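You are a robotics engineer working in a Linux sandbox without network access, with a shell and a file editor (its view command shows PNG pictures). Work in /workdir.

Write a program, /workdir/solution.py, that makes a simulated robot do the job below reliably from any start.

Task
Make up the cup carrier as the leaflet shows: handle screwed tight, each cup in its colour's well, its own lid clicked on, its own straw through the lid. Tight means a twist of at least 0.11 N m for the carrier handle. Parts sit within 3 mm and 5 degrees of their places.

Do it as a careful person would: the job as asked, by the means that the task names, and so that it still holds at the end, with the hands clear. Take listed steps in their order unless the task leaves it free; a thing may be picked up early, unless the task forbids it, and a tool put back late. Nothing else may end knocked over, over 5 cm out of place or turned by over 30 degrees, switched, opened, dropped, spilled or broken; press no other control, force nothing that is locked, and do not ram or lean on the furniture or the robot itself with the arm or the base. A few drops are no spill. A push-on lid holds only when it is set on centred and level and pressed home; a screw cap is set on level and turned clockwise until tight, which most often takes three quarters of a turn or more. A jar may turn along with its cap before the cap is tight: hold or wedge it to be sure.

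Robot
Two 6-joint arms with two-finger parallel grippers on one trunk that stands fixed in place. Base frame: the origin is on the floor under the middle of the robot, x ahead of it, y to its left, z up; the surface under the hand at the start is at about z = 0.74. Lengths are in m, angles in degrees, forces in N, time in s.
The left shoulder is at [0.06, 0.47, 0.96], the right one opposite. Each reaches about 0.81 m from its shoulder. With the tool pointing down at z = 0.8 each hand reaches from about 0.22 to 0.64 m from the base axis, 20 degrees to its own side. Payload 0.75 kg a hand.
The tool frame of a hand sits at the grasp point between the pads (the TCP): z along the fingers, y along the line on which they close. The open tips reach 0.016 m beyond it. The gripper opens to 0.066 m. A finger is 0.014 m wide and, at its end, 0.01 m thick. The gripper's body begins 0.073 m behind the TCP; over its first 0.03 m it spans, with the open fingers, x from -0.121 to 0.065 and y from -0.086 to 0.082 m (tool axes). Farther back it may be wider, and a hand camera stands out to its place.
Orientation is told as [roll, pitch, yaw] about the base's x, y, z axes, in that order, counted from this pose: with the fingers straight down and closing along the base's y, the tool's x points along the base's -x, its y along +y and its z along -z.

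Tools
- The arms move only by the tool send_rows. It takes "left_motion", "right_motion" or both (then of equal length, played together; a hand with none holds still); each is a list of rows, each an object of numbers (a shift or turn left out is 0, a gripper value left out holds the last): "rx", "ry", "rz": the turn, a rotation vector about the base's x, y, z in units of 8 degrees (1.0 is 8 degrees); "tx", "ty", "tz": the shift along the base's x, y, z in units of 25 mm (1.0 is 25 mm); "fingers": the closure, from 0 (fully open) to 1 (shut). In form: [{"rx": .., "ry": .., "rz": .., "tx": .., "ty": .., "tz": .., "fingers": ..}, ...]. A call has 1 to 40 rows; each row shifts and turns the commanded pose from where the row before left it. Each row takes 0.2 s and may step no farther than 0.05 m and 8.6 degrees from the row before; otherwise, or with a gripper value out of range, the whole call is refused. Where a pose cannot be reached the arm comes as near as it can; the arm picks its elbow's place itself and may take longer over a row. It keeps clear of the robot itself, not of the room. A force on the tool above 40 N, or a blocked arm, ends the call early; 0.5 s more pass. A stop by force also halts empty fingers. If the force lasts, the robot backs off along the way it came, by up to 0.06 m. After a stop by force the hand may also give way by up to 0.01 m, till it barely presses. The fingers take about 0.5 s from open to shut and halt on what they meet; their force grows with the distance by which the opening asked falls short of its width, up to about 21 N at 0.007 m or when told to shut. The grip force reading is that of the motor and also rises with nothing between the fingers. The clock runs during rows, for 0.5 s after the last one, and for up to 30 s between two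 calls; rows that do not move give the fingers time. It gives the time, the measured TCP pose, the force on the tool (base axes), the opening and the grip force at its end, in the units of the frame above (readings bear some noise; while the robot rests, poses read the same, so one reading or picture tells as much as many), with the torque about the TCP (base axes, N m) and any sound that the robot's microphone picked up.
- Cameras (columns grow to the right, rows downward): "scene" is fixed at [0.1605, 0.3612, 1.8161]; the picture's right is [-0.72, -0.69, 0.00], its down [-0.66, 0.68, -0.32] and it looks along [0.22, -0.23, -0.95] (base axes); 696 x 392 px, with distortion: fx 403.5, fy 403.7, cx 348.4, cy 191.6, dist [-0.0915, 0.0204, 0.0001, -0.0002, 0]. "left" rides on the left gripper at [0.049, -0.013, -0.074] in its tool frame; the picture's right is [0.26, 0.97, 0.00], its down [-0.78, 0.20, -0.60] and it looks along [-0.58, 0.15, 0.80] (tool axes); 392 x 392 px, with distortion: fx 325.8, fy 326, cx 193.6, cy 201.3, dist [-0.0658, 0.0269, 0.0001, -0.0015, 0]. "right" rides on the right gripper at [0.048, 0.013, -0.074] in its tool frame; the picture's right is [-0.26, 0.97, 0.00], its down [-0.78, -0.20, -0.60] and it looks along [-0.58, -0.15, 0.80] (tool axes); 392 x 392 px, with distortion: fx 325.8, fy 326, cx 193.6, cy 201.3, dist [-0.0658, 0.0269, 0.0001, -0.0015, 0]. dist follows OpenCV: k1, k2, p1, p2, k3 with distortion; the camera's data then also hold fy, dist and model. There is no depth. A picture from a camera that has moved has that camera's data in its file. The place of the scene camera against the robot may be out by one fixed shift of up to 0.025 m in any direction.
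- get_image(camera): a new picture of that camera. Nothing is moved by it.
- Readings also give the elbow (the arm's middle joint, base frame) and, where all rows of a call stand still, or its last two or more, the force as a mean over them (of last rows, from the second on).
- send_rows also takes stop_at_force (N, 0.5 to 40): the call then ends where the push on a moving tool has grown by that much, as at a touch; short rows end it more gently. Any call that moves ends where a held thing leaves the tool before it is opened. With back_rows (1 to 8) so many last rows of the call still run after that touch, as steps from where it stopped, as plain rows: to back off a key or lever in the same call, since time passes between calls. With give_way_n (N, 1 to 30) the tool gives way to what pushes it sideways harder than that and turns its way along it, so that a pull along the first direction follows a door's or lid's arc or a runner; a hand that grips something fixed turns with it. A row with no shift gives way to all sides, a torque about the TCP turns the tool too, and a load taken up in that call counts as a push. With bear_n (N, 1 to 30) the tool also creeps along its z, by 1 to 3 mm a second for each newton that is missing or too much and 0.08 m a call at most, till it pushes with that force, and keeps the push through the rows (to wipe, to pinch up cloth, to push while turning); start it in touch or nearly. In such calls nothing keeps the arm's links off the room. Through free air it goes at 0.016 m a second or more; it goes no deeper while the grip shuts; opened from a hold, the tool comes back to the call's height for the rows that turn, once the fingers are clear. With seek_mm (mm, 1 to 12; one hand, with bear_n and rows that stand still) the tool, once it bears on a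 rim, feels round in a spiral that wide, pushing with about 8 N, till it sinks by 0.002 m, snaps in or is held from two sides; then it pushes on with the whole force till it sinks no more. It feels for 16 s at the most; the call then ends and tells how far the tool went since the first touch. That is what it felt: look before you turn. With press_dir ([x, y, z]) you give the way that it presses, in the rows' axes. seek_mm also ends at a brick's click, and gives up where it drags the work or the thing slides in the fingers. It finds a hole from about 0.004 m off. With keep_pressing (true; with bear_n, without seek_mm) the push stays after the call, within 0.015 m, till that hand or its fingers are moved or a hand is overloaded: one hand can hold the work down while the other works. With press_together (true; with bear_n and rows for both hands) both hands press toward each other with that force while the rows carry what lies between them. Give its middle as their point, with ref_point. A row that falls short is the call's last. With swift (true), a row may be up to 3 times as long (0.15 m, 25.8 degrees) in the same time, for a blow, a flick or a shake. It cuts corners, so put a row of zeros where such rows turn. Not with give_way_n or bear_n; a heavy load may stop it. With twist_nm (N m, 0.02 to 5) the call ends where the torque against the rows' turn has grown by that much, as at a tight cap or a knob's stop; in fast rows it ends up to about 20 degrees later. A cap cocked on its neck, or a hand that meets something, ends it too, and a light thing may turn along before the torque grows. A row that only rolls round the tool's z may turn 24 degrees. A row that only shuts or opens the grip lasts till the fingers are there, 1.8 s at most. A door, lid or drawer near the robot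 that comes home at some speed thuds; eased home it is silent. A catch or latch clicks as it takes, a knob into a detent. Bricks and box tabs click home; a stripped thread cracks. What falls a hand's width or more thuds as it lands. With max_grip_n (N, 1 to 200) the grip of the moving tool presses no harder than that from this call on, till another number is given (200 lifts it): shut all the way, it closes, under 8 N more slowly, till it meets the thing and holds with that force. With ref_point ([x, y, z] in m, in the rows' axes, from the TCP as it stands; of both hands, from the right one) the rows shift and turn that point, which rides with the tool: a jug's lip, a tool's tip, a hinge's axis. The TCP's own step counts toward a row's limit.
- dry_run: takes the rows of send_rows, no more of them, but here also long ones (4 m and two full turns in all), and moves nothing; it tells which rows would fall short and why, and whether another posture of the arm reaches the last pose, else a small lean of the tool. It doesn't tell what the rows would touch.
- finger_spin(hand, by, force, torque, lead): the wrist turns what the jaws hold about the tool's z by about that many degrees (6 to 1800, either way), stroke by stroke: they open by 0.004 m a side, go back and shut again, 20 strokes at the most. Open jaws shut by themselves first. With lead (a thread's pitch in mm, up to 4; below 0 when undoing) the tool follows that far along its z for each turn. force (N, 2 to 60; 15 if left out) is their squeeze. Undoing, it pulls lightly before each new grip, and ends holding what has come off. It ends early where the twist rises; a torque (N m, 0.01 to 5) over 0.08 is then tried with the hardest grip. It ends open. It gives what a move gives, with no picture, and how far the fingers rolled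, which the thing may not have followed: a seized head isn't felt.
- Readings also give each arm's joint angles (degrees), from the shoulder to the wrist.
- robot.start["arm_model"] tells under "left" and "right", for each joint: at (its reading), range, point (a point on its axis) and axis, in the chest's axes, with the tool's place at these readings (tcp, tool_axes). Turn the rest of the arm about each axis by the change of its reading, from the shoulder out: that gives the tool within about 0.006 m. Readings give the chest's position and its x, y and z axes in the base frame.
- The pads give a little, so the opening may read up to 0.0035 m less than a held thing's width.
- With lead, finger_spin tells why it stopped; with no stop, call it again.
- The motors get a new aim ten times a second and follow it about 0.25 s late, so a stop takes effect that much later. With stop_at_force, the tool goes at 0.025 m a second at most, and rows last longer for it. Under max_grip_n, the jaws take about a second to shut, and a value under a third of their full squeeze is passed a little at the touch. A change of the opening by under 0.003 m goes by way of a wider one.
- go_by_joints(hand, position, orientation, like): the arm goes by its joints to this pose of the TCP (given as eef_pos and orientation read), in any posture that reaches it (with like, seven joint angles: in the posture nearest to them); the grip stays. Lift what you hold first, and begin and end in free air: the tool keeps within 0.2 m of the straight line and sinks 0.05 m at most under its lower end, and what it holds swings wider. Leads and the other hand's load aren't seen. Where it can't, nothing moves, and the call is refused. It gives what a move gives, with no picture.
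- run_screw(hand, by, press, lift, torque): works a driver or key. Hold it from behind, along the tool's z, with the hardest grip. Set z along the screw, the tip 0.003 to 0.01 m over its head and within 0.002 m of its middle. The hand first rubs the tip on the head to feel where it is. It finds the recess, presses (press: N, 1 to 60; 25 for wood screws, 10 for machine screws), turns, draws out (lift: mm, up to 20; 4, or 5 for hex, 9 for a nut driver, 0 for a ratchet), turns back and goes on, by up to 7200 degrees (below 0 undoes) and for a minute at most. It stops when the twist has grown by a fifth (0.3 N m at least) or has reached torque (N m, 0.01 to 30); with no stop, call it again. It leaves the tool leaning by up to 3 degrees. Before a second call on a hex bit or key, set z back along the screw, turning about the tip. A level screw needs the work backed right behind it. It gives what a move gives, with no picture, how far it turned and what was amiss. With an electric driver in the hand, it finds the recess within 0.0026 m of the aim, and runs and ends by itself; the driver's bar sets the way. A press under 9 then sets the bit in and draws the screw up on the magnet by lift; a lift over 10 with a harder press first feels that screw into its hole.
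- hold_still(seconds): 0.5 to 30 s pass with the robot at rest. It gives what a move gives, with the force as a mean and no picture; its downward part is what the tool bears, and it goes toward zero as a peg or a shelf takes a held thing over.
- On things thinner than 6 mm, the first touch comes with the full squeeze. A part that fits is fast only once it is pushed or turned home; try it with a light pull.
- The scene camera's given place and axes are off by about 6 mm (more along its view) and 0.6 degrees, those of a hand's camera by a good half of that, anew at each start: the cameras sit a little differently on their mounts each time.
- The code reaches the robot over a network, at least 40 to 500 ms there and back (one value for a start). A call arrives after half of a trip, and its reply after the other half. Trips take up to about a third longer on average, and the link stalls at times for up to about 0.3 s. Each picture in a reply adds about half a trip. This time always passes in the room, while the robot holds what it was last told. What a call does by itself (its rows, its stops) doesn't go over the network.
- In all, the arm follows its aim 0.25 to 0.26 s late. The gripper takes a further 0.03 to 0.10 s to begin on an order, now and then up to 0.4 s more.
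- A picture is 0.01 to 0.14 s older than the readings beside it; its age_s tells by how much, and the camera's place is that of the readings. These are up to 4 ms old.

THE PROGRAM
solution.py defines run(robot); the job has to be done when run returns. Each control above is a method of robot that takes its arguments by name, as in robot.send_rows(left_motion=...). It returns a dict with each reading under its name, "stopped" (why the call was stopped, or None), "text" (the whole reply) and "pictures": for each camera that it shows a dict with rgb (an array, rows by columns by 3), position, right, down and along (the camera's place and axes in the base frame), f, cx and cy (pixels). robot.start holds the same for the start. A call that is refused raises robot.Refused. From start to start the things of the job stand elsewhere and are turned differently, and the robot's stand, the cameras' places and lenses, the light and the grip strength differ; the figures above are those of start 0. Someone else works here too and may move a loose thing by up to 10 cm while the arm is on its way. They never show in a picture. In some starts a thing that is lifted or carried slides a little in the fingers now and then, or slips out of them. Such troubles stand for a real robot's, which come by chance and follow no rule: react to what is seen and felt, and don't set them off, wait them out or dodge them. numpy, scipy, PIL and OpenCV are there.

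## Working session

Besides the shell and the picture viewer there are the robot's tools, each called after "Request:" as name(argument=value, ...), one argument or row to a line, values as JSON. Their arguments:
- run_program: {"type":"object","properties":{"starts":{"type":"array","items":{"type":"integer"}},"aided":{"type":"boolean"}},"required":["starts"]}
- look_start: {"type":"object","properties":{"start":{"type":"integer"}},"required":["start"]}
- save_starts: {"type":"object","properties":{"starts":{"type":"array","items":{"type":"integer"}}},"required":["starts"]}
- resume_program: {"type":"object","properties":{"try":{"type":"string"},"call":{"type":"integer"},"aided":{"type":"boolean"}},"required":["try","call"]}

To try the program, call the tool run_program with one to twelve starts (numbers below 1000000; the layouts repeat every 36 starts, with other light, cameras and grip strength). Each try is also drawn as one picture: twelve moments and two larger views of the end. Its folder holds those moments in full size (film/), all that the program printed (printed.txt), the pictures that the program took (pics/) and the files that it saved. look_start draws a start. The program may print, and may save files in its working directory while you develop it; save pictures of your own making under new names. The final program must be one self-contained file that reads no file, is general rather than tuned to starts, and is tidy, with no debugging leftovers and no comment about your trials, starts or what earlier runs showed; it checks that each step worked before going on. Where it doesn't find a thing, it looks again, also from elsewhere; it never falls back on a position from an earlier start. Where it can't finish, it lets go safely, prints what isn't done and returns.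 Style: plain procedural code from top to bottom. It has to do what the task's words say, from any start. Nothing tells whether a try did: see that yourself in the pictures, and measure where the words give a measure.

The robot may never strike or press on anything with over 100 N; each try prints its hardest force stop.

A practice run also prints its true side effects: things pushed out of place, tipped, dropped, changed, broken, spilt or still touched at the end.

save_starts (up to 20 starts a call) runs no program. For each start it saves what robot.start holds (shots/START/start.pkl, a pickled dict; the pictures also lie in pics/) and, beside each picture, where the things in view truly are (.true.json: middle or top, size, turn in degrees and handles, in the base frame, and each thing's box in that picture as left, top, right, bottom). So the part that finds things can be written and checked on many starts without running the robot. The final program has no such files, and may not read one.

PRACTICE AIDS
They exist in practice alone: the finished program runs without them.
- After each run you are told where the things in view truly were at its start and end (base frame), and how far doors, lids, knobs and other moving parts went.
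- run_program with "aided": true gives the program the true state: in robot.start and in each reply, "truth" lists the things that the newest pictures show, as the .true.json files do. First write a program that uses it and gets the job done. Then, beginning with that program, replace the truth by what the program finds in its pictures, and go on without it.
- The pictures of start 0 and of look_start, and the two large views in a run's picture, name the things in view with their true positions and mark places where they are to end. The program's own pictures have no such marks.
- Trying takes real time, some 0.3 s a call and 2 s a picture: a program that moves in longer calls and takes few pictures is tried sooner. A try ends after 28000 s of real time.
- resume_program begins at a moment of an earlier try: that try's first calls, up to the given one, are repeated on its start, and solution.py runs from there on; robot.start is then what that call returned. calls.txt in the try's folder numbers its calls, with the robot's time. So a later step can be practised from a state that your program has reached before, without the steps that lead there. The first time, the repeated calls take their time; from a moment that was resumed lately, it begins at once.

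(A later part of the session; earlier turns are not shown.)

```bash
cd /workdir; cat src/b_vision.py
```

```text
# ---------------------------------------------------------------- pictures

EDGE_NOISE = 0.5    # px, of one point of an outline
EDGE_BIAS = 0.25    # px, common to all its points
SIZE_BIAS = 0.00025
SHAPE_NOISE = spread(0.0001, 0.05)
VOTES = {True: 1, None: 0, False: -1}    # for a thing being where it is looked for


def colour_cast(rgb):
    """The logarithm of red and blue over green on the picture's white surfaces."""
    pixels = cv2.resize(rgb, None, fx=0.25, fy=0.25, interpolation=cv2.INTER_AREA).reshape(-1, 3) + 1.0
    tints = np.log(pixels[:, [0, 2]] / pixels[:, [1]])
    tints = tints[(pixels.max(1) > 50) & (np.abs(tints + [0, 0.05]) < 0.25).all(1)]
    if len(tints) < 100:
        return np.zeros(2)
    cast = np.array([np.median(tints[:, 0]), np.percentile(tints[:, 1], 70)])
    for _ in range(5):
        away = norm(tints - cast)
        cast = np.median(tints[away <= max(0.06, away.min())], 0)
    return cast


def colour_labels(rgb):
    smooth = cv2.GaussianBlur(rgb, (0, 0), 0.6).clip(0) + 4
    redness, blueness = np.log(smooth[..., 0] / smooth[..., 1]), np.log(smooth[..., 2] / smooth[..., 1])
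    labels = np.full(redness.shape, PLAIN, np.uint8)
    labels[smooth.max(2) < 42] = DARK
    labels[(redness > 0.17) & (blueness < -0.12)] = WOOD
    labels[(redness > 0.25) & (blueness > 0.09 - 0.8 * redness)] = RED
    labels[(redness < -0.17) & (blueness < -0.1)] = GREEN
    labels[(blueness > 0.22) & (redness < 0.1)] = BLUE
    labels[smooth.max(2) < 20] = DARK
    return labels


def to_pixels(picture, points):
    return points[..., :2] / points[..., 2:] * picture["focal"] + picture["middle"]


def robot_depth(picture):
    """For each pixel, about how far off the robot itself is there; infinite where it does not show."""
    patches, into = [], inverse(picture["pose"])
    angles = np.arange(12) * np.pi / 6
    for hand in HANDS:
        q, gap = picture["at"][hand] + joint_error(hand, picture["at"][hand]), arms[hand]["gap"]
        own = things[picture["camera"]]["parent"] == hand
        for side in (1, -1):
            corners = put(into @ tool(hand, q), (FINGER + [0, gap / 2, 0]) * [1, side, 1])
            patches += [(0 if own else corners[:, 2].mean() - 0.02, corners)]
        centres, radii = arm_balls(hand, q, gap)
        for centre, radius in zip(put(into, centres), radii):
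            if radius > 0.01 and not own:
                ring = put(pointing(centre, centre), np.c_[np.cos(angles), np.sin(angles), 0 * angles] * (1.2 * radius))
                patches.append((centre[2], ring))
    depth = np.full(picture["shape"], np.inf, np.float32)
    for distance, corners in sorted(patches, key=lambda patch: -patch[0]):
        if corners[:, 2].min() > 0.005:
            cv2.fillConvexPoly(depth, cv2.convexHull(to_pixels(picture, corners).round().astype(np.int32)), float(distance))
    return cv2.erode(depth, np.ones((7, 7), np.uint8))


def bare_picture(camera, at):
    """What is known of a picture before it is taken at the given readings."""
    picture = dict(state["lenses"][camera], camera=camera, at=at, pose=locate(camera, at)[0])
    return picture | dict(robot=robot_depth(picture))


def develop(camera, shot):
    """Undistorts and white-balances a shot, and labels its colours."""
    picture = bare_picture(camera, readings())
    state["casts"][camera].append(colour_cast(shot["rgb"]))
    red, blue = np.median(state["casts"][camera], 0)
    matrix = np.array([[shot["f"], 0, shot["cx"]], [0, shot["fy"], shot["cy"]], [0, 0, 1]])
    maps = cv2.initUndistortRectifyMap(matrix, np.array(shot["dist"]), None, matrix, picture["shape"][::-1], cv2.CV_32FC1)
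    balanced = (shot["rgb"] * np.exp([-red, 0, -blue])).astype(np.float32)
    picture["rgb"] = cv2.remap(balanced, *maps, cv2.INTER_CUBIC)
    picture["labels"] = colour_labels(picture["rgb"])
    picture["labels"][(picture["robot"] < np.inf) & (picture["labels"] == PLAIN) | (picture["robot"] == 0)] = DARK
    return picture


def shoot(camera):
    source = camera.split()[0]
    return develop(camera, state["robot"].get_image(camera=source)["pictures"][source])


# ---------------------------------------------------------------- outlines

def in_view(picture, points, border=5):
    pixels = to_pixels(picture, points)
    return (points[..., 2] > 0.03) & ((pixels > border) & (pixels < np.array(picture["shape"][::-1]) - border)).all(-1)


def shows(picture, points):
    """Which points (base frame) lie in the picture and are not hidden by the robot."""
    seen = put(inverse(picture["pose"]), points)
    shown = in_view(picture, seen)
    columns, rows = to_pixels(picture, seen[shown]).astype(int).T
    shown[shown] = picture["robot"][rows, columns] > seen[shown, 2]
    return shown


def outline(name, pose, picture, others):
    """Points on the visible outline of a thing, in its own frame, with their outward normals and labels."""
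    view = inverse(picture["pose"]) @ pose
    found = [(np.zeros((0, 3)), np.zeros((0, 2)), np.zeros(0, int))]
    for index, part in enumerate(SHAPES[name]):
        corners = part["points"]
        seen = put(view, corners)
        flat = (seen[:, :2] / seen[:, 2:].clip(0.02) * picture["focal"]).astype(np.float32)
        ring = cv2.convexHull(flat, returnPoints=False)[:, 0]
        after = np.roll(ring, -1)
        sides = flat[after] - flat[ring]
        ends = np.cumsum(norm(sides) + 1e-6)
        along = np.arange(1.0, ends[-1], max(3, ends[-1] / 250))
        side = np.searchsorted(ends, along)
        back = ((ends[side] - along) / (norm(sides)[side] + 1e-6))[:, None]
        points = corners[ring[side]] * back + corners[after[side]] * (1 - back)
        keep = in_view(picture, put(view, points)) & (np.minimum(seen[ring, 2], seen[after, 2])[side] > 0.02)
        found.append((points[keep], unit(sides[side, ::-1] * [1, -1])[keep], np.full(keep.sum(), index)))
    points, normals, indices = (np.concatenate(column) for column in zip(*found))
    labels = np.array([part["label"] for part in SHAPES[name]])[indices]
    columns, rows = to_pixels(picture, put(view, points)).round().astype(int).T
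    clear = (picture["robot"][rows, columns] > put(view, points)[:, 2]) & (labels != DARK)
    eye, placed = picture["pose"][:3, 3], put(pose, points)
    if kind(name) == "straw" and pose[2, 2] > 0.9:
        clear &= placed[:, 2] > TABLE + SOCKET + 0.005
    if kind(name) == "cup":    # seen from end on, its wall mirrors the table
        clear &= (indices > 0) | (np.abs(unit(placed - eye) @ pose[:3, 2]) < np.cos(32 * DEG))
    beside = placed + np.c_[normals / picture["focal"], 0 * indices] @ picture["pose"][:3, :3].T * 2.5 * norm(placed - eye)[:, None]
    for bodies, own in ((solids({name: (pose, SHAPES[name])}), True), (others, False)):
        foreign = (bodies["index"][:, None] != indices) | (not own)
        hidden = ray_hits(bodies, eye, placed, -0.0005) < 1
        hits = ray_hits(bodies, eye, beside, 0)
        blends = (bodies["label"][:, None] == labels) & (labels != PLAIN) & (hits < np.inf)
        clear &= ~(foreign & (hidden | blends | (hits < 0.97))).any(0)
    return points[clear], normals[clear], labels[clear]


def find_edges(picture, pixels, normals, labels, reach):
    """Searches along each normal for the edge where the label ends; gives offsets, finds and how much each point counts."""
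    steps = np.arange(-reach - 3, reach + 3.01, 0.5)
    lines = (pixels[:, None] + steps[:, None] * normals[:, None]).astype(np.float32)
    rgb = cv2.remap(picture["rgb"], lines[..., 0], lines[..., 1], cv2.INTER_CUBIC)
    seen = cv2.remap(picture["labels"], lines[..., 0], lines[..., 1], cv2.INTER_NEAREST, borderValue=DARK)
    rgb -= rgb.mean(2, keepdims=True) * np.where(labels == PLAIN, 0, 0.8)[:, None, None]    # shadows count for little
    slope = np.pad(norm(rgb[:, 2:] - rgb[:, :-2]), ((0, 0), (1, 1)))

    def near(values, *offsets):
        return sum(values[:, 6 + k:len(steps) - 6 + k] * 1.0 for k in offsets) / len(offsets)

    mine, dark = seen == labels[:, None], seen == DARK
    ending = np.where(labels[:, None] == PLAIN, near(mine, -3) * 0.6 + near(~mine, 4) * 0.4,
                      np.maximum(near(mine, -1, -2, -3), 0.8 * near(mine, -4, -5, -6)) - near(mine, 4, 5, 6))
    score = ((near(slope, 0) >= near(slope, -1)) & (near(slope, 0) > near(slope, 1)) & (near(slope, 0) > 2.5)
             & (ending > 0.5) & (near(dark, 4, 5, 6) < 0.5))
    score = score * ending * np.sqrt(near(slope, 0)) * np.exp(-0.5 * (steps[6:-6] / reach) ** 2)
    rows, best = np.arange(len(pixels)), score.argmax(1)
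    before, peak, beyond = (slope[rows, best + k] for k in (5, 6, 7))
    offsets = steps[best + 6] + 0.25 * (before - beyond) / np.minimum(before - 2 * peak + beyond, -1e-6)
    return offsets, score[rows, best] > 0, ~dark[:, np.abs(steps) < 4].any(1) * np.where(labels == PLAIN, 0.3, 1)


def colour_ends(picture, pose, points, normals, labels):
    """At which outline points the colour ends within 2 mm; close up, that holds where sheen blurs the edge."""
    seen = put(inverse(picture["pose"]) @ pose, points)
    across = normals * 0.002 * picture["focal"] / seen[:, 2:]
    ends = (to_pixels(picture, seen)[:, None] + across[:, None] * [[-1], [1]]).astype(np.float32)
    inside, outside = (cv2.remap(picture["labels"], ends, None, cv2.INTER_NEAREST) == labels[:, None]).T
    return inside & ~outside & (seen[:, 2] < 0.25)


def edge_derivative(picture, pose, points, normals):
    """How far outline points move along their normals, in px, for a small motion of the thing."""
    view = inverse(picture["pose"]) @ pose
    seen = put(view, points)
    across = normals * picture["focal"] / seen[:, 2:]
    way = np.c_[across, -(across * seen[:, :2]).sum(1) / seen[:, 2]] @ view[:3, :3]
    return np.c_[way, np.cross(points, way)]


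def nearness(name, pose, pictures):
    return min(norm((picture["pose"] - pose @ SHAPES[name][0]["centre"])[:3, 3]) for picture in pictures)


def condense(derivative, normals, misses, weights, distance):
    """Boils many edge points down to six equations of unit noise; all of them may lie too far out, or on an oval."""
    x, y = normals.T
    rows = np.c_[np.ones(len(misses)), x * x - y * y, 2 * x * y, derivative, misses] * (np.sqrt(weights) / EDGE_NOISE)[:, None]
    bias = np.hypot(EDGE_BIAS, SIZE_BIAS * state["lenses"]["left camera"]["focal"][0] / distance) * np.array([1, 0.6, 0.6])
    triangle = np.linalg.qr(np.vstack([rows, np.diag(np.r_[1 / bias, np.zeros(7)])]), mode="r")
    return triangle[3:9, 3:9], triangle[3:9, 9]


def fit(name, guess, doubt, pictures, reach):
    """Lays a thing's outline on the edges in the pictures, starting reach px around the guess.

    Gives the pose, its equations, the number of outline points in plain view and the share that fits.
    """
    pose, others, firmness = guess, surroundings([name]), inverse(doubt)
    distance = nearness(name, guess, pictures) if pictures else 1
    for reach in np.r_[np.geomspace(max(reach, 3), 2.5, 2 + int(reach / 4)), 2.5]:
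        matches = []
        for picture in pictures:
            points, normals, labels = outline(name, pose, picture, others)
            if len(points):
                pixels = to_pixels(picture, put(inverse(picture["pose"]) @ pose, points))
                offsets, found, counts = find_edges(picture, pixels, normals, labels, round(2 * reach) / 2)
                matches.append((picture, points, normals, (pixels * normals).sum(1) + offsets, found, counts, labels))
        if not matches:
            return dict(pose=guess, seen=0, share=0.0)
        outward, found, counts, labels = (np.concatenate([match[k] for match in matches]) for k in (2, 4, 5, 6))
        for scale in (reach / 2, reach / 4, max(reach / 8, 0.5)):
            misses = np.concatenate([(to_pixels(picture, put(inverse(picture["pose"]) @ pose, points)) * normals).sum(1) - edges
                                     for picture, points, normals, edges, *_ in matches])
            derivative = np.vstack([edge_derivative(match[0], pose, *match[1:3]) for match in matches])
            weights = found / (1 + (misses / scale) ** 2) * np.where(labels == PLAIN, min(0.7, 5 / reach ** 2), 1)
            matrix, rest = condense(derivative, outward, misses, weights, distance)
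            step = -np.linalg.solve(matrix.T @ matrix + firmness, matrix.T @ rest + firmness @ untwist(inverse(guess) @ pose))
            pose, rest, misses = pose @ twist(step), rest + matrix @ step, misses + derivative @ step
    fitting = found & (np.abs(misses) < np.clip(0.2 / distance, 1, 2))
    nearly = np.concatenate([colour_ends(match[0], pose, *match[1:3], match[6]) for match in matches])
    counts = counts * np.where(nearly & ~fitting, 0.3, 1)
    if name == "carrier":    # its rim fits however it is turned
        counts = counts * np.where(labels == WOOD, 0.3, 1)
    return dict(pose=pose, matrix=matrix, rest=rest, seen=counts.sum(), share=counts @ fitting / max(counts.sum(), 1))


def observe(name, picture, guess=None, leeway=None):
    """Feeds the filter with a thing's outline. True if it is there, False if not, None if that is not to be told.

    If the thing shows clearly, but not where the filter would have it, it is taken to have moved within leeway.
    """
    picture["pose"], eye_derivative = locate(picture["camera"], picture["at"])
    pose, derivative = locate(name, picture["at"])
    guess = pose if guess is None else guess
    points, normals, _ = outline(name, guess, picture, surroundings([name]))
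    if len(points) < 15:
        return None
    derivative = adjoint(inverse(pose)) @ (derivative - eye_derivative)
    doubt = derivative @ state["P"] @ derivative.T + wobble(name, 0.0015, 1)
    moves = edge_derivative(picture, guess, points, normals)
    reach = np.clip(2.5 * np.sqrt(((moves @ doubt) * moves).sum(1).mean()), 3, 16 if guess is pose else 8)
    result = fit(name, guess, doubt, [picture], reach)
    if result["seen"] < 15:
        return None
    if result["share"] < 0.55:
        return False
    matrix, offset = result["matrix"], inverse(result["pose"]) @ pose
    surprise = -result["rest"] - matrix @ untwist(offset)
    noise = np.eye(6) + matrix @ SHAPE_NOISE @ matrix.T
    if surprise @ np.linalg.solve(gain(state["P"], matrix @ derivative, noise)[1], surprise) > 30:
        if result["share"] < 0.7 or result["seen"] < 30:
            return None
        loosen(name, wobble(name, 0.003, 1.5) if leeway is None else leeway)
    things[name]["base"], state["x"][SLOTS[name]] = things[name]["base"] @ inverse(offset), untwist(offset)
    feed(matrix @ derivative, surprise, noise)
    return True


def ring_contrast(picture, pose, radius, z):
    """How much the brightness changes across a ring round the axis of pose."""
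    angles = np.arange(36) * 10 * DEG
    rings = np.array([np.c_[r * np.cos(angles), r * np.sin(angles), z + 0 * angles] for r in radius + np.linspace(-0.002, 0.002, 5)])
    pixels = to_pixels(picture, put(inverse(picture["pose"]) @ pose, rings)).astype(np.float32)
    brightness = cv2.remap(picture["rgb"].max(2), pixels, None, cv2.INTER_LINEAR)
    return np.median(np.ptp(brightness, axis=0) / (brightness.mean(0) + 5))


def wrong_way_up(name, picture):
    """Whether a close picture shows a lid's groove where its boss should be, or the reverse; its outline does not tell."""
    facing = unit((inverse(where(name)) @ picture["pose"])[:3, 3])[2]
    face = where(name) if facing > 0 else where(name) @ TURNED_OVER
    groove, boss = ring_contrast(picture, face, 0.0255, LID_PLATE), ring_contrast(picture, face, 0.0075, LID)
    return abs(facing) > 0.5 and (groove - boss) * np.sign(facing) > 0.15


def glance(hand):
    """Takes a picture with an empty hand's camera and observes all known things in it."""
    picture = shoot(hand + " camera")
    for name in present():
        observe(name, picture)


# ---------------------------------------------------------------- finding things

def occupancy(points, label, pictures):
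    """For each point, the share of the pictures that show the label there; other things may hide it."""
    flat = points.reshape(-1, 3).T.astype(np.float32)
    yes, total = np.zeros(flat.shape[1], np.float32), np.full(flat.shape[1], 0.4, np.float32)
    worth = np.array([1, 0.3, 0.3, 0.3, 0.3, 0], np.float32)
    worth[label] = 1
    for picture in pictures:
        into = inverse(picture["pose"]).astype(np.float32)
        x, y, z = into[:3, :3] @ flat + into[:3, 3:]
        z = np.maximum(z, 1e-4)
        column, row = ((part / z * np.float32(focal) + np.float32(middle + 1.5)).clip(0, size + 1).astype(np.int32)
                       for part, focal, middle, size in zip((x, y), picture["focal"], picture["middle"], picture["shape"][::-1]))
        seen = np.pad(picture["labels"], 1, constant_values=DARK)[row, column]
        yes += seen == label
        total += worth[seen]
    return (yes / total).reshape(points.shape[:-1])


def likeness(name, poses, pictures):
    """How well a thing at each pose fills its colours in the pictures, with none of them around it."""
    parts = [part for part in SHAPES[name] if part["label"] != PLAIN]
    parts = parts if name == "carrier" else parts[:1]
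    count, score = 10 if name == "carrier" else 24, 0
    angles = np.arange(count) * 2.4
    for part in parts:
        ways = np.c_[np.cos(angles), np.sin(angles)]
        ways /= np.abs(ways).max(1, keepdims=True) if name == "tray" else 1
        skin = np.c_[ways, np.linspace(-0.9, 0.9, count)] * part["size"][:3]
        around = np.vstack([skin + np.c_[ways, 0 * angles] * 0.007, np.outer([-1, 1, 1, 1], UP) * (part["size"][2] + 0.016)])
        inside = skin * ([0.8, 0.8, 1] if part["size"][0] > 0.01 else [0, 0, 1])
        filled = occupancy(put(poses @ part["centre"], np.vstack([inside, around])), part["label"], pictures)
        score = score + filled[:, :count].mean(1) - 0.8 * filled[:, count:].mean(1)
    return score / len(parts)


def unexplained(picture, name):
    """The picture without the patches of colour that the other known things account for."""
    labels, pose = picture["labels"].copy(), locate(picture["camera"], picture["at"])[0]
    for other in present():
        for part in SHAPES[other] if other != name else []:
            corners = put(inverse(pose) @ locate(other, picture["at"])[0], part["points"])
            if corners[:, 2].min() > 0.02:
                patch = np.zeros_like(labels)
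                cv2.fillConvexPoly(patch, cv2.convexHull(to_pixels(picture, corners).round().astype(np.int32)), 1)
                labels[(cv2.dilate(patch, np.ones((9, 9), np.uint8)) > 0) & (labels == part["label"])] = DARK
    return picture | dict(labels=labels, pose=pose)


def coloured_points(label, pictures, top):
    """Points over the table, up to the height top, at which most pictures show this colour."""
    points = [np.zeros((0, 3))]
    for picture in pictures:
        pixels = np.argwhere(picture["labels"] == label)[:, ::-1]
        if len(pixels) > 20:
            rays = np.c_[(chance.choice(pixels, 6000) - picture["middle"]) / picture["focal"], np.ones(6000)] @ picture["pose"][:3, :3].T
            lengths = (chance.uniform(TABLE, top, 6000) - picture["pose"][2, 3]) / rays[:, 2]
            points.append((picture["pose"][:3, 3] + rays * lengths[:, None])[lengths > 0.05])
    points = np.vstack(points)
    points = points[((points[:, :2] > (0.15, -0.7)) & (points[:, :2] < (1.0, 0.95))).all(1)]
    points = points[occupancy(points, label, pictures) > 0.55]
    return chance.permutation(points[np.unique((points / 0.003).astype(int), axis=0, return_index=True)[1]])


def stripe(knob, axes, picture):
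    """For each of these axes through the handle's knob, how clearly its rod shows there as a light or dark stripe: 0 to 1."""
    rods = knob - axes[:, None] * np.linspace(0.03, 0.15, 13)[:, None]
    across = unit(np.cross(rods - picture["pose"][:3, 3], axes[:, None]))
    points = rods[:, :, None] + across[:, :, None] * np.array([[-0.011], [-0.002], [0], [0.002], [0.011]])
    pixels = to_pixels(picture, put(inverse(picture["pose"]), points.reshape(len(axes), -1, 3))).astype(np.float32)
    grey = np.where(picture["robot"] < np.inf, np.nan, np.log(picture["rgb"].mean(2).clip(0) + 10))
    profiles = cv2.remap(grey, pixels, None, cv2.INTER_LINEAR, borderValue=np.nan).reshape(points.shape[:3])
    plain = cv2.remap(picture["labels"], pixels[:, 2::5], None, cv2.INTER_NEAREST) == PLAIN
    middle, sides = profiles[..., 1:-1].mean(2), np.sort(profiles[..., [0, -1]])
    contrast = np.abs(np.median(plain * np.nan_to_num(middle - middle.clip(sides[..., 0], sides[..., 1])), 1))
    return contrast / (contrast + 0.1)


def toppled(knob, pictures):
    """The pose of a handle that lies with its knob here, in a list; the list is empty unless the rod's way is clear."""
    bearing, slope = np.mgrid[0:360:1.5, -15:46:2].reshape(2, -1) * DEG
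    axes = np.c_[np.cos(bearing) * np.cos(slope), np.sin(bearing) * np.cos(slope), np.sin(slope)]
    axes = axes[knob[2] - KNOB * axes[:, 2] > TABLE]
    scores = sum(stripe(knob, axes, picture) for picture in pictures) - 8 * np.abs(knob[2] - KNOB * axes[:, 2] - TABLE - 0.014)
    best = axes[scores.argmax()]
    return [pointing(best, knob) @ shift(z=-KNOB)] if scores.max() > scores[axes @ best < np.cos(30 * DEG)].max() + 0.4 else []


def candidates(name, pictures):
    """The few poses at which the colours in the pictures suit a thing best."""
    part, flat = SHAPES[name][0], name in ("carrier", "tray")
    height, radius, half = part["centre"][2, 3], part["size"][0], part["size"][2]
    points = coloured_points(part["label"], pictures, TABLE + height + half + (0 if flat else 0.04))[:1500]
    if len(points) == 0:
        return []
    first = chance.integers(len(points), size=2500)
    near = (cdist(points, points) < 2 * part["size"][:3].max())[first]
    second = (near * chance.random(near.shape, np.float32)).argmax(1)
    upright = (chance.random(len(first)) < 0.4) | flat
    axes = np.where(upright[:, None], UP, points[first] - points[second] + 1e-6)
    poses = pointing(axes, (points[first] + points[second]) / 2) @ turn(2, chance.uniform(0, 2 * np.pi, len(first)))
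    poses[upright, 2, 3] = TABLE + height + (0 if flat else 0.006)

    def rate(centres):
        """Their likeness, less a penalty for floating or sinking."""
        steep = np.abs(centres[:, 2, 2]).clip(0, 1)
        lowest = centres[:, 2, 3] - steep * height - np.sqrt(1 - steep ** 2) * radius - TABLE
        return likeness(name, centres @ inverse(part["centre"]), pictures) - 8 * (np.abs(lowest - 0.004) - 0.005).clip(0)

    scores = rate(poses)
    best = np.argsort(-scores)[:60]
    poses, scores, each = poses[best], scores[best], np.arange(len(best))
    freedom = np.array([1, 1, 0, 0, 0, 20] if flat else [1, 1, 1, 15, 15, 0])
    for size in (0.01, 0.006, 0.004, 0.002, 0.0015, 0.001):
        steps = chance.normal(0, size, (len(best), 16, 6)) * freedom * (chance.random((len(best), 16, 6)) < 0.6)
        steps[:, 0] = 0
        variants = poses[:, None] @ twist(steps.reshape(-1, 6)).reshape(-1, 16, 4, 4)
        rated = rate(variants.reshape(-1, 4, 4)).reshape(-1, 16)
        poses, scores = variants[each, rated.argmax(1)], rated.max(1)
    distinct = []
    for pose in poses[np.argsort(-scores)]:
        if all(norm(pose[:3, 3] - other[:3, 3]) > 0.025 for other in distinct):
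            distinct.append(pose)
    ends = [np.eye(4)] if flat else [np.eye(4), turn(0, np.pi)]
    guesses = [pose @ end @ inverse(part["centre"]) for pose in distinct[:4] for end in ends]
    if name == "handle":    # the knob alone tells little of where the rod points
        knobs = [pose[:3, 3] for pose in distinct[:4]]
        guesses = [guess for guess in guesses if guess[2, 2] > 0.7] + [shift(*knob) @ shift(z=-KNOB) for knob in knobs[:2]]
        guesses += [guess for knob in knobs if TABLE < knob[2] < TABLE + 0.1 for guess in toppled(knob, pictures)]
    return [guess for guess in guesses if guess[2, 2] > -0.7 or kind(name) == "cup"]


def rests(name, pose):
    """Whether a thing at this pose would lie on the table, on a board or on something else."""
    points = put(pose, np.vstack([part["points"] for part in SHAPES[name]]))
    lowest = points[:, 2].min() - TABLE
    highest = 0.024 if kind(name) == "lid" else 0.016    # a lid may stand on its boss
    return lowest > -0.008 and (lowest < highest or abs(distances(surroundings([name, "leaflet"]), points).min()) < 0.004)


def search(name, pictures):
    """The pose at which the pictures show a thing, or None."""
    pictures = [unexplained(picture, name) for picture in pictures]
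    centre = SHAPES[name][0]["centre"]
    best, best_score = None, 0.55
    for guess in candidates(name, pictures):
        middle = (guess @ centre)[None, :3, 3]
        showing = [picture for picture in pictures if shows(picture, middle)[0]]
        showing = sorted(showing, key=lambda picture: norm(picture["pose"][:3, 3] - middle[0]))[:5]
        pose = fit(name, guess, wobble(name, 0.005, 6), showing, 7)["pose"]
        results = [fit(name, pose, wobble(name, 0.003, 1), [picture], 5) for picture in showing]
        score = sum(result["share"] * result["seen"] for result in results) / (sum(result["seen"] for result in results) + 15)
        if score > best_score and len(showing) > 1 and rests(name, pose):
            best, best_score = pose, score
    return best


def scattered(pose, doubt):
    return pose @ twist(chance.multivariate_normal(np.zeros(6), doubt, 2500) * chance.random((2500, 1)))


def retrace(name, picture, doubt):
    """Like observe, for a thing that may have moved as far as the covariance doubt."""
    if screwed_in(name):
        return observe(name, picture)
    pose, bare = locate(name, picture["at"])[0], [unexplained(picture, name)]
    guesses = scattered(pose, doubt)
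    guesses = [pose, *guesses[np.argsort(-likeness(name, guesses, bare))[:3]]]
    if name == "handle" and things[name]["parent"] in HANDS:    # the knob alone does not tell how far it has swivelled
        pads = where(things[name]["parent"])
        guesses += list(pads @ turn(1, np.array([-7, -3.5, 3.5, 7]) * DEG) @ inverse(pads) @ pose)
    results = [fit(name, guess, wobble(name, 0.003, 3), bare, 10) for guess in guesses]
    scores = np.array([result["share"] * result["seen"] / (result["seen"] + 8) for result in results])
    if scores[1:].max() > max(scores[0] + 0.1, 0.6):
        return observe(name, picture, results[scores.argmax()]["pose"], doubt)
    return observe(name, picture, results[0]["pose"] if scores[0] > 0.7 else None)


def assembly():
    """The carrier, and the cups and lids that ride on it."""
    return ["carrier"] + [name for name in present() if name in state["done"] and kind(name) in ("cup", "lid")]


def agreement(names, pictures):
    """How many points of the things' outlines the pictures show about where the filter has them, and how many they do not."""
    results = [fit(name, where(name), wobble(name, 0.002, 2), [picture], 8) for name in names for picture in pictures]
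    return sum(result["seen"] * np.array([result["share"], 1 - result["share"]]) for result in results)


def retrace_carrier(pictures, doubt):
    """Shifts the carrier's estimate within the covariance doubt, if it and what rides on it fit clearly better elsewhere."""
    names, start = assembly(), where("carrier")
    for picture in pictures:
        picture["pose"] = locate(picture["camera"], picture["at"])[0]
    (hits, misses), best = agreement(names, pictures), start
    if misses < 0.4 * hits + 5:
        return
    for scale in (1, 0.2, 0.07):
        guesses = scattered(best, doubt * scale ** 2)
        best = guesses[sum(likeness(name, guesses @ inverse(start) @ where(name), pictures) for name in names).argmax()]
    things["carrier"]["base"] = best
    better, worse = agreement(names, pictures)
    if better > worse + 20 and better / (better + worse) > hits / (hits + misses) + 0.15:
        attach("carrier", None, best, wobble("carrier", 0.004, 3))
    else:
        things["carrier"]["base"] = start
```

```bash
cd /workdir; cat src/e_grasp.py src/d_survey.py
```

```text
# ---------------------------------------------------------------- choosing grips

# The ways to hold each kind of thing: height on its axis, depth between the fingers, width there,
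# handicap, and the tool's tilts from the axis (above 0 with the hand's camera underneath).
HOLDS = {
    "handle": [(0.182, 0.004, 0.03, 0, range(-90, 91, 15)), (0.11, 0.009, 0.01, 1, (-120, -90, -60, 60, 90, 120))],
    "cup": [(0.1155, 0, 0.052, 0, range(-45, 46, 15)), (0.088, 0.004, 0.048, 0.1, (-90, -75, -60, 60, 75, 90)),
            (0.025, 0.004, 0.043, 1, (-120, -90, 90, 120)), (0.012, 0.008, 0.042, 1, (-140, -130, 130, 140, 155))],
    "lid": [(0.0175, 0.011, 0.022, 0, (-10, 0, 10)), (0.0195, 0.011, 0.022, 0.1, (-30, -20, 20, 30)),
            (0.0205, 0.011, 0.022, 0.3, (-40, 40, 50)), (0.0055, 0.009, 0.059, 1, (-120, -90, -60, 60, 90, 120, 180))],
    "straw": [(0.16, 0.006, 0.008, 0, range(-90, 91, 15)), (0.16, 0.013, 0.008, 0.6, (-90, 90)),
              (0.09, 0.008, 0.008, 1, (-120, -90, -60, 60, 90, 120)), (0.125, 0.013, 0.008, 1.2, (-110, -90, -70, 70, 90, 110))],
}
GRIPS = {sort: [dict(tool=shift(z=height) @ turn(1, np.pi - tilt * DEG) @ shift(-0.003, 0, -depth), width=width,
                     opening=min(OPEN, width + 0.026), handicap=handicap + abs(tilt + 15) / 150)
                for height, depth, width, handicap, tilts in holds for tilt in tilts] for sort, holds in HOLDS.items()}
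AZIMUTHS = turn(2, np.arange(24) * 15 * DEG)
BACK = 0.07    # how far the open hand stands off before and after a grip
LIFT = {"handle": 0.03, "cup": 0.03, "lid": 0.03, "straw": 0.055}       # to get a thing clear of its place
DROP = {"handle": 0.03, "cup": 0.048, "lid": 0.025, "straw": 0.15}      # the way down into its seat


def seat(name):
    """What a part is mounted on, and its pose on that."""
    colour = name.split()[0]
    if name == "handle":
        return "carrier", shift(z=PLATE)
    if kind(name) == "cup":
        return "carrier", shift(*WELLS[colour], PLATE)
    if kind(name) == "lid":
        return colour + " cup", shift(z=CUP - 0.0063)
    return colour + " lid", shift(z=0.01 - CUP)


def seat_pose(name):
    base, pose = seat(name)
    return where(base) @ pose


def lift_for(name):
    """How far a part has to rise to come clear of where it is."""
    return (DROP if norm((where(name) - seat_pose(name))[:2, 3]) < 0.03 else LIFT)[kind(name)]


def margin(hand, q):
    """How far the joints are from their limits, and the wrist from being straight."""
    reading = q - state["x"][SLOTS[hand]][:6]
    return np.minimum(np.minimum(reading - LOWEST, HIGHEST - reading).min(-1), np.abs(q[..., 4]) - 8 * DEG)


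def postures(hand, tools, opening, rise, scene):
    """Rates working at each of these tool poses, with the wrist bent either way.

    Gives the merits, and the joint angles there, half and fully raised, and half and fully backed off.
    """
    stages = np.stack([tools, shift(z=rise / 2) @ tools, shift(z=rise) @ tools, tools @ shift(z=-BACK / 2), tools @ shift(z=-BACK)], 1)
    q = np.concatenate([joints_for(hand, stages, bend) for bend in (1, -1)])
    margins = np.nan_to_num(margin(hand, q).min(1), nan=-1)
    able = np.flatnonzero((margins > 3 * DEG) & (np.ptp(np.nan_to_num(q), axis=1).max(1) < 70 * DEG))
    rooms = np.zeros(len(q))
    for stage in range(5):
        if len(able):
            found = room(hand, q[able, stage], scene, opening)
            rooms[able] = np.minimum(rooms[able], found) if stage else found
            able = able[found > 0.003]
    roomy = rooms.clip(0, 0.03) / 0.03 - 3 * (1 - rooms / CLOSE).clip(0)
    awkward = 1.4 * (70 * DEG - q[:, 0, 2]).clip(0) + 0.3 * (q[:, 0, 4] < 0) + 0.1 * np.abs(q[:, 0, 3])    # a straight elbow is unsteady
    return np.where(rooms > 0.003, roomy + margins.clip(0, 25 * DEG) / (25 * DEG) - awkward, -np.inf), q


def scene_with(name, pose, arm=None):
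    """The obstacles to an empty hand if a part were at pose; arm holds the other arm's balls, if it is in the way."""
    return dict(solids=surroundings([name], keep_out | {"part": (pose, SHAPES[name])}), load=np.zeros((0, 4)), arm=arm)


def compatible(sort):
    """For each two grips, whether two hands can have them at once."""
    balls = [hand_balls("left", grip["tool"], grip["opening"]) for grip in GRIPS[sort]]
    return np.array([[(ball_gaps(put(AZIMUTHS[::2], centres), radii, *other) > 0.018).sum() > 1 for other in balls]
                     for centres, radii in balls])


def grip_values(name):
    """For each hand and grip, how well the part gets from there to its seat, with the other hand's help if need be."""
    sort, values = kind(name), {}
    scene = scene_with(name, seat_pose(name))
    handicaps = np.array([grip["handicap"] for grip in GRIPS[sort]])
    for hand in HANDS:
        values[hand] = np.array([postures(hand, seat_pose(name) @ AZIMUTHS @ grip["tool"], grip["opening"], DROP[sort], scene)[0].max()
                                 for grip in GRIPS[sort]]) - handicaps
    stands = np.array([sort in ("cup", "lid") and grip["tool"][2, 2] < -0.6 for grip in GRIPS[sort]])
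    by_table = np.where(stands, max(values[hand][stands].max(initial=-np.inf) for hand in HANDS) - 2.5 - handicaps, -np.inf)
    values, both = {hand: np.maximum(values[hand], by_table) for hand in HANDS}, compatible(sort)
    for _ in range(2):
        values = {hand: np.maximum(values[hand], np.where(both, values[OTHER[hand]], -np.inf).max(1) - 4 - handicaps) for hand in HANDS}
    return values


def best_grip(hand, name, pose, values, rise, scene):
    """The best way to take a part at pose: its merit, the hand, the grip and the joint angles."""
    best = (-np.inf, hand, None, None)
    for index in np.argsort(-values):
        grip = GRIPS[kind(name)][index]
        if values[index] + 2 > best[0]:
            merits, q = postures(hand, pose @ AZIMUTHS @ grip["tool"], grip["opening"], rise, scene)
            merits += values[index] + chance.normal(0, 0.15 * state["tries"], len(merits))
            if merits.max() > best[0]:
                best = (merits.max(), hand, grip, q[merits.argmax()])
    return best


def plan_pick(name):
    """The best way to pick a part up, as best_grip gives it."""
    values, scene = grip_values(name), scene_with(name, where(name))
    return max((best_grip(hand, name, where(name), values[hand], lift_for(name), scene) for hand in HANDS), key=lambda way: way[0])


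def plan_step(names):
    """How far to turn the carrier clockwise so that a seat comes handy, and which of these parts to fetch then."""
    base, wishes = things["carrier"]["base"], []
    for merit, name in sorted(((plan_pick(name)[0], name) for name in names), reverse=True):
        wish = 0
        for angle in np.arange(40, 360, 40) * DEG:
            cost = 0.6 + 0.15 * angle
            if state["tight"] and merit + cost < 3:
                things["carrier"]["base"] = base @ turn(2, -angle)
                merit, wish = max((merit, wish), (plan_pick(name)[0] - cost, angle))
        things["carrier"]["base"] = base
        if merit > -np.inf and wish == 0:
            return 0, name
        if merit > -np.inf:
            wishes.append((wish, name))
    if not wishes:
        raise Setback(f"no hand can take the {names[0]} to its place")
    return min(wishes)


def plan_placing(hand, name, pose, rise):
    """The merit and the joint angles with which a hand puts what it holds at pose."""
    tools = pose @ AZIMUTHS @ inverse(where(name)) @ where(hand)
    merits, q = postures(hand, tools, arms[hand]["grip"]["opening"], rise, scene_with(name, pose))
    merits += chance.normal(0, 0.15 * state["tries"], len(merits)) - 0.1 * np.nan_to_num(norm((q[:, 2] - joints(hand)) * LEVERS))
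    return merits.max(), q[merits.argmax()]


def plan_put_down(hand, name, values, tilt):
    """Where the hand can put its part down at this tilt, for the other hand to take: the merit and the joint angles."""
    points = np.vstack([part["points"] for part in SHAPES[name]])
    length = points[:, 2].max()
    lying = turn(1, tilt) @ shift(z=-length / 2)
    places = chance.dirichlet(np.full(len(state["places"]), 0.2), 400) @ state["places"]
    poses = shift(*places.T, TABLE + BOARD - put(lying, points)[:, 2].min()) @ turn(2, chance.uniform(0, 2 * np.pi, len(places))) @ lying
    axes = put(poses, np.outer(np.linspace(0, length, 4), UP))
    free = distances(surroundings([name]), axes.reshape(-1, 3)).min(0).reshape(-1, 4).min(1) > (0.03 if kind(name) == "straw" else 0.065)
    poses = poses[free & (axes[..., 0].min(1) > state["front edge"] + 0.07)]
    poses = poses[np.argsort(np.max([norm(poses[:, :3, 3] - SHOULDER[each]) for each in HANDS], 0))]
    options = [(-np.inf, None)]
    for pose in poses[(np.linspace(0, 0.9, 18) ** 2 * len(poses)).astype(int)] if len(poses) else []:
        merit, stages = plan_placing(hand, name, pose, LIFT[kind(name)])
        if merit > -np.inf:
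            taken = best_grip(OTHER[hand], name, pose, values, LIFT[kind(name)], scene_with(name, pose))[0]
            options.append((merit + max(taken, -10), stages))
    return max(options, key=lambda option: option[0])


def plan_handover(giver, name, values):
    """How to pass a part on in the air: the merit, the giver's joint angles, and the taker's grip and joint angles."""
    middles = chance.normal([np.mean(state["places"][:, 0]), 0.0, 1.06], [0.02, 0.08, 0.04], (600, 3))
    poses = frame(Rotation.random(len(middles), random_state=chance).as_matrix(), middles) @ inverse(SHAPES[name][0]["centre"])
    opening, best = arms[giver]["grip"]["opening"], (-np.inf, None, None, None)
    merits, q = postures(giver, poses @ inverse(where(name)) @ where(giver), opening, 0, obstacles(giver, other_arm=False))
    for index in np.argsort(-merits)[:30]:
        if merits[index] > -np.inf:
            pose = poses[index % len(poses)]
            centres, radii = arm_balls(giver, q[index, [0, 4]], opening)
            scene = scene_with(name, pose, (centres.reshape(-1, 3), np.tile(radii, 2)))
            merit, _, *plan = best_grip(OTHER[giver], name, pose, values, 0, scene)
            if merit + merits[index] > best[0]:
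                best = (merit + merits[index], q[index], *plan)
    return best


def plan_stroke(most):
    """The hand and grip for a long clockwise turn of the handle, the joint angles to begin with, and the turn."""
    count, options = len(AZIMUTHS), []
    scene = scene_with("handle", where("handle"))
    riders = [name for name in state["done"] if name != "handle"]    # these turn along with the hand
    sweep = scene | dict(solids=surroundings(riders, keep_out))
    following = np.roll(np.arange(2 * count).reshape(2, count), 1, axis=1).ravel()
    for hand in HANDS:
        for grip in (grip for grip in GRIPS["handle"] if grip["width"] > 0.02):
            tools = where("handle") @ AZIMUTHS @ grip["tool"]
            merits, q = postures(hand, tools, grip["opening"], 0, sweep)
            starts = postures(hand, tools, grip["opening"], 0, scene)[0] if riders else merits
            linked = (merits > -np.inf) & (merits[following] > -np.inf) & (np.abs(q[following, 0] - q[:, 0]).max(1) < 40 * DEG)
            for first in np.flatnonzero(linked & (starts > -np.inf)):
                chain, angle = [first], 0
                while linked[chain[-1]] and angle < most:
                    chain.append(following[chain[-1]])
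                    angle = min(angle + 2 * np.pi / count, most)
                    on_facets = first % 3 == 0
                    worth = np.log(angle) + 0.25 * min(merits[chain].min(), starts[first]) - 0.3 * grip["handicap"] + 0.15 * on_facets
                    options.append((worth + chance.normal(0, 0.04 * state["tries"]), hand, grip, q[first], angle))
    if not options:
        raise Setback("no hand can turn the handle")
    return max(options, key=lambda option: option[0])[1:]


# ---------------------------------------------------------------- getting to know the table

STEPS = [["handle"]] + [[f"{colour} {part}" for colour in COLOURS] for part in ("cup", "lid", "straw")]
PARTS = sum(STEPS, [])
# How far out the arms, the hand cameras and the scene camera may be.
PRIOR = np.r_[np.tile(np.r_[OFFSET, SAG, SLACK], 2), np.repeat([0.0035, 0.4 * DEG, 0.0035, 0.4 * DEG, 0.02, 0.7 * DEG], 3)]


def begin(robot):
    """Sets up the arms, the cameras and the filter from the readings at the start."""
    for table in (state, arms, things, fixtures, keep_out):
        table.clear()
    state.update({"robot": robot, "x": np.zeros(STATES), "P": np.zeros((STATES, STATES)), "lenses": {}, "casts": {},
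                  "front edge": 0, "clicked": False, "screwed": 0, "tight": False, "tries": 0, "done": set()})
    for hand in HANDS:
        arms[hand] = {"lag": LAG.copy(), "lag doubt": LAG_DOUBT[:, :, None] ** 2 * np.eye(4), "in_step": False, "plans": []}
    note(robot.start)
    for camera, parent in zip(CAMERAS, HANDS + (None,)):
        shot = robot.start["pictures"][camera.split()[0]]
        axes = Rotation.from_matrix(np.array([shot["right"], shot["down"], shot["along"]]).T).as_matrix()
        attach(camera, parent, frame(axes, shot["position"]), 0)
        state["lenses"][camera] = dict(focal=np.array([shot["f"], shot["fy"]]), middle=np.array([shot["cx"], shot["cy"]]),
                                       shape=shot["rgb"].shape[:2])
        state["casts"][camera] = [colour_cast(shot["rgb"])]
    state["P"][:len(PRIOR), :len(PRIOR)] = np.diag(PRIOR ** 2)
    for hand in HANDS:
        arms[hand]["command"] = command_for(hand, arms[hand]["reading"], 0)
    fixtures["trunk"] = block((-0.375, 0.175), (-0.6, 0.6), 0.86)
    keep_out.update({"camera pole": block((-0.24, -0.14), (-0.05, 0.05), 2),
                     "side wall": block((-1, 2), (-2, -0.6), 2), "back wall": block((0.75, 2), (-2, 2), 2)})


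def upright(name, z):
    """The pose that a thing would have if it stood straight with its foot at the height z."""
    pose = where(name)
    return shift(*pose[:2, 3], z) @ inverse(pointing(pose[:3, 2], np.zeros(3))) @ frame(pose[:3, :3], np.zeros(3))


def level_carrier():
    align("carrier", upright("carrier", TABLE), [1, 1, 0.0003], [0.1, 0.1, 1000])


def sight_carrier(picture):
    """Finds the carrier in one picture of a camera that may still be far out, and feeds the filter."""
    if "carrier" in things and observe("carrier", picture):
        return True
    picture["pose"] = locate(picture["camera"], picture["at"])[0]
    for guess in candidates("carrier", [picture]):
        result = fit("carrier", guess, spread(0.03, 6), [picture], 12)
        if result["share"] > 0.6 and result["seen"] > 50:
            if "carrier" not in things:
                attach("carrier", None, guess, spread([0.03, 0.03, 0.0003], [0.1, 0.1, 10]))
            return bool(observe("carrier", picture, result["pose"]))
    return False


def sight_fingers(hand, pictures):
    """Learns how a camera sits on its hand from the open fingers, which stay put in all its pictures."""
    rgb = np.max([picture["rgb"] for picture in pictures if picture["camera"] == hand + " camera"], 0)
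    grey = rgb.mean(2).clip(0, 255).astype(np.uint8)
    dark = grey < cv2.threshold(grey, 0, 1, cv2.THRESH_OTSU)[0]
    picture = bare_picture(hand + " camera", readings())
    picture.update(rgb=rgb, labels=np.where(dark, RUBBER, PLAIN).astype(np.uint8), robot=np.full(grey.shape, np.inf))
    attach("open fingers", hand, where(hand), spread(0.0003, 0.2))
    result = fit("open fingers", where(hand), spread(0.004, 0.5), [picture], 32)
    observe("open fingers", picture, result["pose"])
    del things["open fingers"]


def reweigh(pictures):
    """Weighs all pictures afresh, as the first ones were weighed round a poor estimate."""
    fixed = np.r_[0:12, 18:30, 36:len(PRIOR)]
    doubts = PRIOR.copy()
    doubts[fixed] *= 2
    state["P"] = np.diag(np.r_[doubts, np.tile(np.repeat([0.01, 5 * DEG], 3), len(SHAPES))] ** 2)
    for hand in HANDS:
        sight_fingers(hand, pictures)
    for before, picture in zip(pictures[:1] + pictures, pictures):
        for hand in HANDS:
            fade_slack(hand, norm(picture["at"][hand] - before["at"][hand]))
        for name in present():
            observe(name, picture, where(name))
    feed(np.eye(STATES)[fixed], -state["x"][fixed], np.diag(PRIOR[fixed] ** 2))
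    level_carrier()


def calibrate():
    """Learns the errors of arms and cameras from views of the carrier, high above everything. Gives the pictures."""
    keep_out.update(front=block((0.2, 2), (-2, 2), TABLE + 0.23), back=block((0.65, 2), (-2, 2), TABLE + 0.29))
    for hand in HANDS:
        lifted = where(hand)
        lifted[2, 3] = max(lifted[2, 3], 1.04)
        if not np.isnan(joints_for(hand, lifted, 1)).any():
            glide(hand, lifted, 0.03, free=False)
    for hand in sorted(HANDS, key=lambda hand: -abs(where(hand)[1, 3])):
        park(hand)
    pictures = [shoot("scene camera")]
    sight_carrier(pictures[0])
    for hand in HANDS:
        working = viewpoints(hand, np.array([0.45, SHOULDER[hand][1] / 3, 0.8]), 0.3, 0.4)[::8]
        seen = 0
        for _ in range(12):
            if "carrier" in things:
                derivative = np.vstack([offset_derivative(hand, "carrier", tool(hand, q) @ shift(z=0.1), {hand: q}) for q in working])
                go_to_view(hand, where("carrier")[:3, 3], ["carrier"], derivative, 0.3, 0.5)
            else:
                travel(hand, viewpoints(hand, chance.normal([0.45, 0.1, TABLE], [0.05, 0.08, 0]), 0.4, 0.5)[0])
            pictures.append(shoot(hand + " camera"))
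            seen += sight_carrier(pictures[-1])
            if seen == 6:
                break
        if seen < 4:
            raise Setback(f"the {hand} camera does not find the carrier")
        park(hand)
    reweigh(pictures)
    return pictures


def insight(picture, spots):
    """For each spot, how well a picture fixes its place: the inverse of a covariance."""
    rays = spots - picture["pose"][:3, 3]
    across = np.eye(3) - unit(rays)[:, :, None] * unit(rays)[:, None]
    return across * (shows(picture, spots) / norm(rays).clip(0.3) ** 2)[:, None, None]


def look_around(hand, spots, pictures, count):
    """Adds pictures from where the hand's camera tells most about the spots that is not yet known."""
    camera = hand + " camera"
    known = 2 * np.eye(3) + sum(insight(picture, spots) for picture in pictures)
    views = np.vstack([chance.permutation(viewpoints(hand, spot, 0.3, 0.55, 400))[:10] for spot in chance.choice(spots, 12)])
    insights = np.array([insight(bare_picture(camera, readings() | {hand: q - joint_error(hand, q)}), spots) for q in views])
    for _ in range(min(count, len(views))):
        doubts = np.trace(inverse(known + insights), axis1=2, axis2=3).mean(1)
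        best = (doubts * (1 + 0.15 * norm((views - joints(hand)) * LEVERS))).argmin()
        known, insights[best] = known + insights[best], 0
        try:
            travel(hand, views[best])
        except Setback:
            continue
        pictures.append(shoot(camera))


def take_stock(names, pictures):
    """Searches the pictures for those of these things that are not known, and notes the ones found."""
    for name in names:
        pose = None if name in things else search(name, pictures)
        if pose is not None:
            attach(name, None, pose, wobble(name, 0.002, 2))


def note_leaflet(pictures):
    """Finds the leaflet behind the carrier, as the leaning plane on which the pictures' patterns agree."""
    x, y = where("carrier")[:2, 3]
    lean, cell, feet, agreement = 32 * DEG, 0.004, np.arange(x + 0.05, x + 0.45, 0.004), []
    greys = [np.where(picture["robot"] < np.inf, np.nan, cv2.GaussianBlur(picture["rgb"].mean(2), (0, 0), 1)) for picture in pictures]
    for foot in feet:
        plane = np.array([[0, cell * np.sin(lean), foot], [cell, 0, y - 0.5], [0, cell * np.cos(lean), TABLE + 0.01], [0, 0, 1]])
        patterns = []
        for picture, grey in zip(pictures, greys):
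            lens = np.c_[np.diag(np.r_[picture["focal"], 1])[:, :2], np.r_[picture["middle"], 1]]
            flat = cv2.warpPerspective(grey, lens @ (inverse(picture["pose"]) @ plane)[:3], (250, 72),
                                       flags=cv2.WARP_INVERSE_MAP | cv2.INTER_LINEAR, borderValue=np.nan)
            patterns.append(np.nan_to_num(cv2.Laplacian(flat, -1, ksize=5) / 300).clip(-1, 1))
        products = (np.sum(patterns, 0) ** 2 - np.sum(np.square(patterns), 0)) / (np.count_nonzero(patterns, 0) ** 2 + 5)
        agreement.append(np.convolve(products.sum(0), np.ones(round(0.42 / cell)), "same"))
    best = np.max(agreement, 1).argmax()
    middle = np.flatnonzero(agreement[best] > 0.98 * agreement[best].max()).mean()
    foot = shift(feet[best], y - 0.5 + middle * cell, TABLE)
    fixtures["leaflet"] = (foot @ turn(1, lean), [box_part(PLAIN, 0.012, 0.43, 0.315)])
    fixtures["leaflet's stand"] = (foot @ shift(x=0.145), [box_part(PLAIN, 0.1, 0.43, 0.15)])
    x, y = foot[:2, 3]
    keep_out.update({"back wall": block((x + 0.2, 2), (-2, 2), 2), "next leaflet": block((x - 0.03, 2), (y + 0.55, 2), TABLE + 0.29),
                     "next workplace": block((0.2, 2), (y + 0.7, 2), TABLE + 0.29)})


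def note_rack():
    """Places the board with the sockets by the straws that still stand in it."""
    places = [where(f"{colour} straw")[:2, 3] - SOCKETS[colour] for colour in COLOURS if f"{colour} straw" in things
              and things[f"{colour} straw"]["parent"] is None and where(f"{colour} straw")[2, 2] > 0.98]
    if places:
        fixtures["rack"] = (shift(*np.median(places, 0), TABLE), RACK)


def survey(pictures):
    """Finds all parts, and what else stands among them."""
    ahead, middle = where("carrier")[:2, 3]
    keep_out["back wall"] = block((max(ahead + 0.3, 0.75), 2), (-2, 2), 2)
    for count in (5, 3, 3):
        for hand, side in zip(HANDS, (1, -1)):
            spots = chance.uniform((0.28, 0.08, TABLE), (0.8, 0.55, TABLE + 0.18), (150, 3)) * [1, side, 1] + [0, middle, 0]
            look_around(hand, spots, pictures, count)
            park(hand)
        pictures.append(shoot("scene camera"))
        take_stock(["tray"] + PARTS, pictures)
        if all(name in things for name in PARTS):
            break
    reweigh(pictures)
    note_leaflet(pictures)
    note_rack()
    del keep_out["front"], keep_out["back"]
    state["home"], state["spot"] = where("carrier")[:2, 3], where("carrier")[:3, 3]
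    state["places"] = np.array([where(name)[:2, 3] for name in present() if name != "tray"])
    state["front edge"] = state["places"][:, 0].min() - 0.07
```

```bash
cd /workdir; cat runs/037_start152/printed.txt | cut -c1-200; wc -l runs/037_start152/calls.txt; ls runs/037_start152/pics | grep png | tail -n 75 | tr '\n' ' '
```

```text
Setback: the left arm was stopped: stopped in row 3 (left hand): the held thing left the tool; the commanded pose is now the measured one
Setback: no hand can take the green cup to its place
Setback: the green cup is not where it was
Setback: no clear way for the right arm
Setback: no clear way for the right arm
Setback: no clear way for the right arm
Not done: green cup, red lid, green lid, blue lid, red straw, green straw, blue straw
443 runs/037_start152/calls.txt
237_scene.png 240_left.png 242_left.png 252_left.png 253_scene.png 256_left.png 258_left.png 263_left.png 264_right.png 267_right.png 269_right.png 271_right.png 277_left.png 278_right.png 284_left.png 286_left.png 298_left.png 300_left.png 305_right.png 307_right.png 309_scene.png 312_left.png 314_left.png 322_left.png 323_scene.png 326_left.png 328_left.png 332_right.png 334_right.png 336_scene.png 339_left.png 341_left.png 348_left.png 349_scene.png 352_left.png 354_left.png 359_left.png 360_right.png 362_right.png 364_right.png 368_right.png 374_left.png 375_right.png 379_left.png 381_left.png 389_left.png 390_scene.png 393_left.png 395_left.png 403_left.png 404_scene.png 408_right.png 411_left.png 414_left.png 419_right.png 421_right.png 423_scene.png 426_left.png 428_left.png 435_left.png 436_scene.png 440_right.png 442_right.png 447_left.png 449_left.png 452_scene.png 454_left.png 457_left.png 459_scene.png 461_left.png 463_left.png 465_scene.png 471_left.png 475_left.png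 490_left.png 
```

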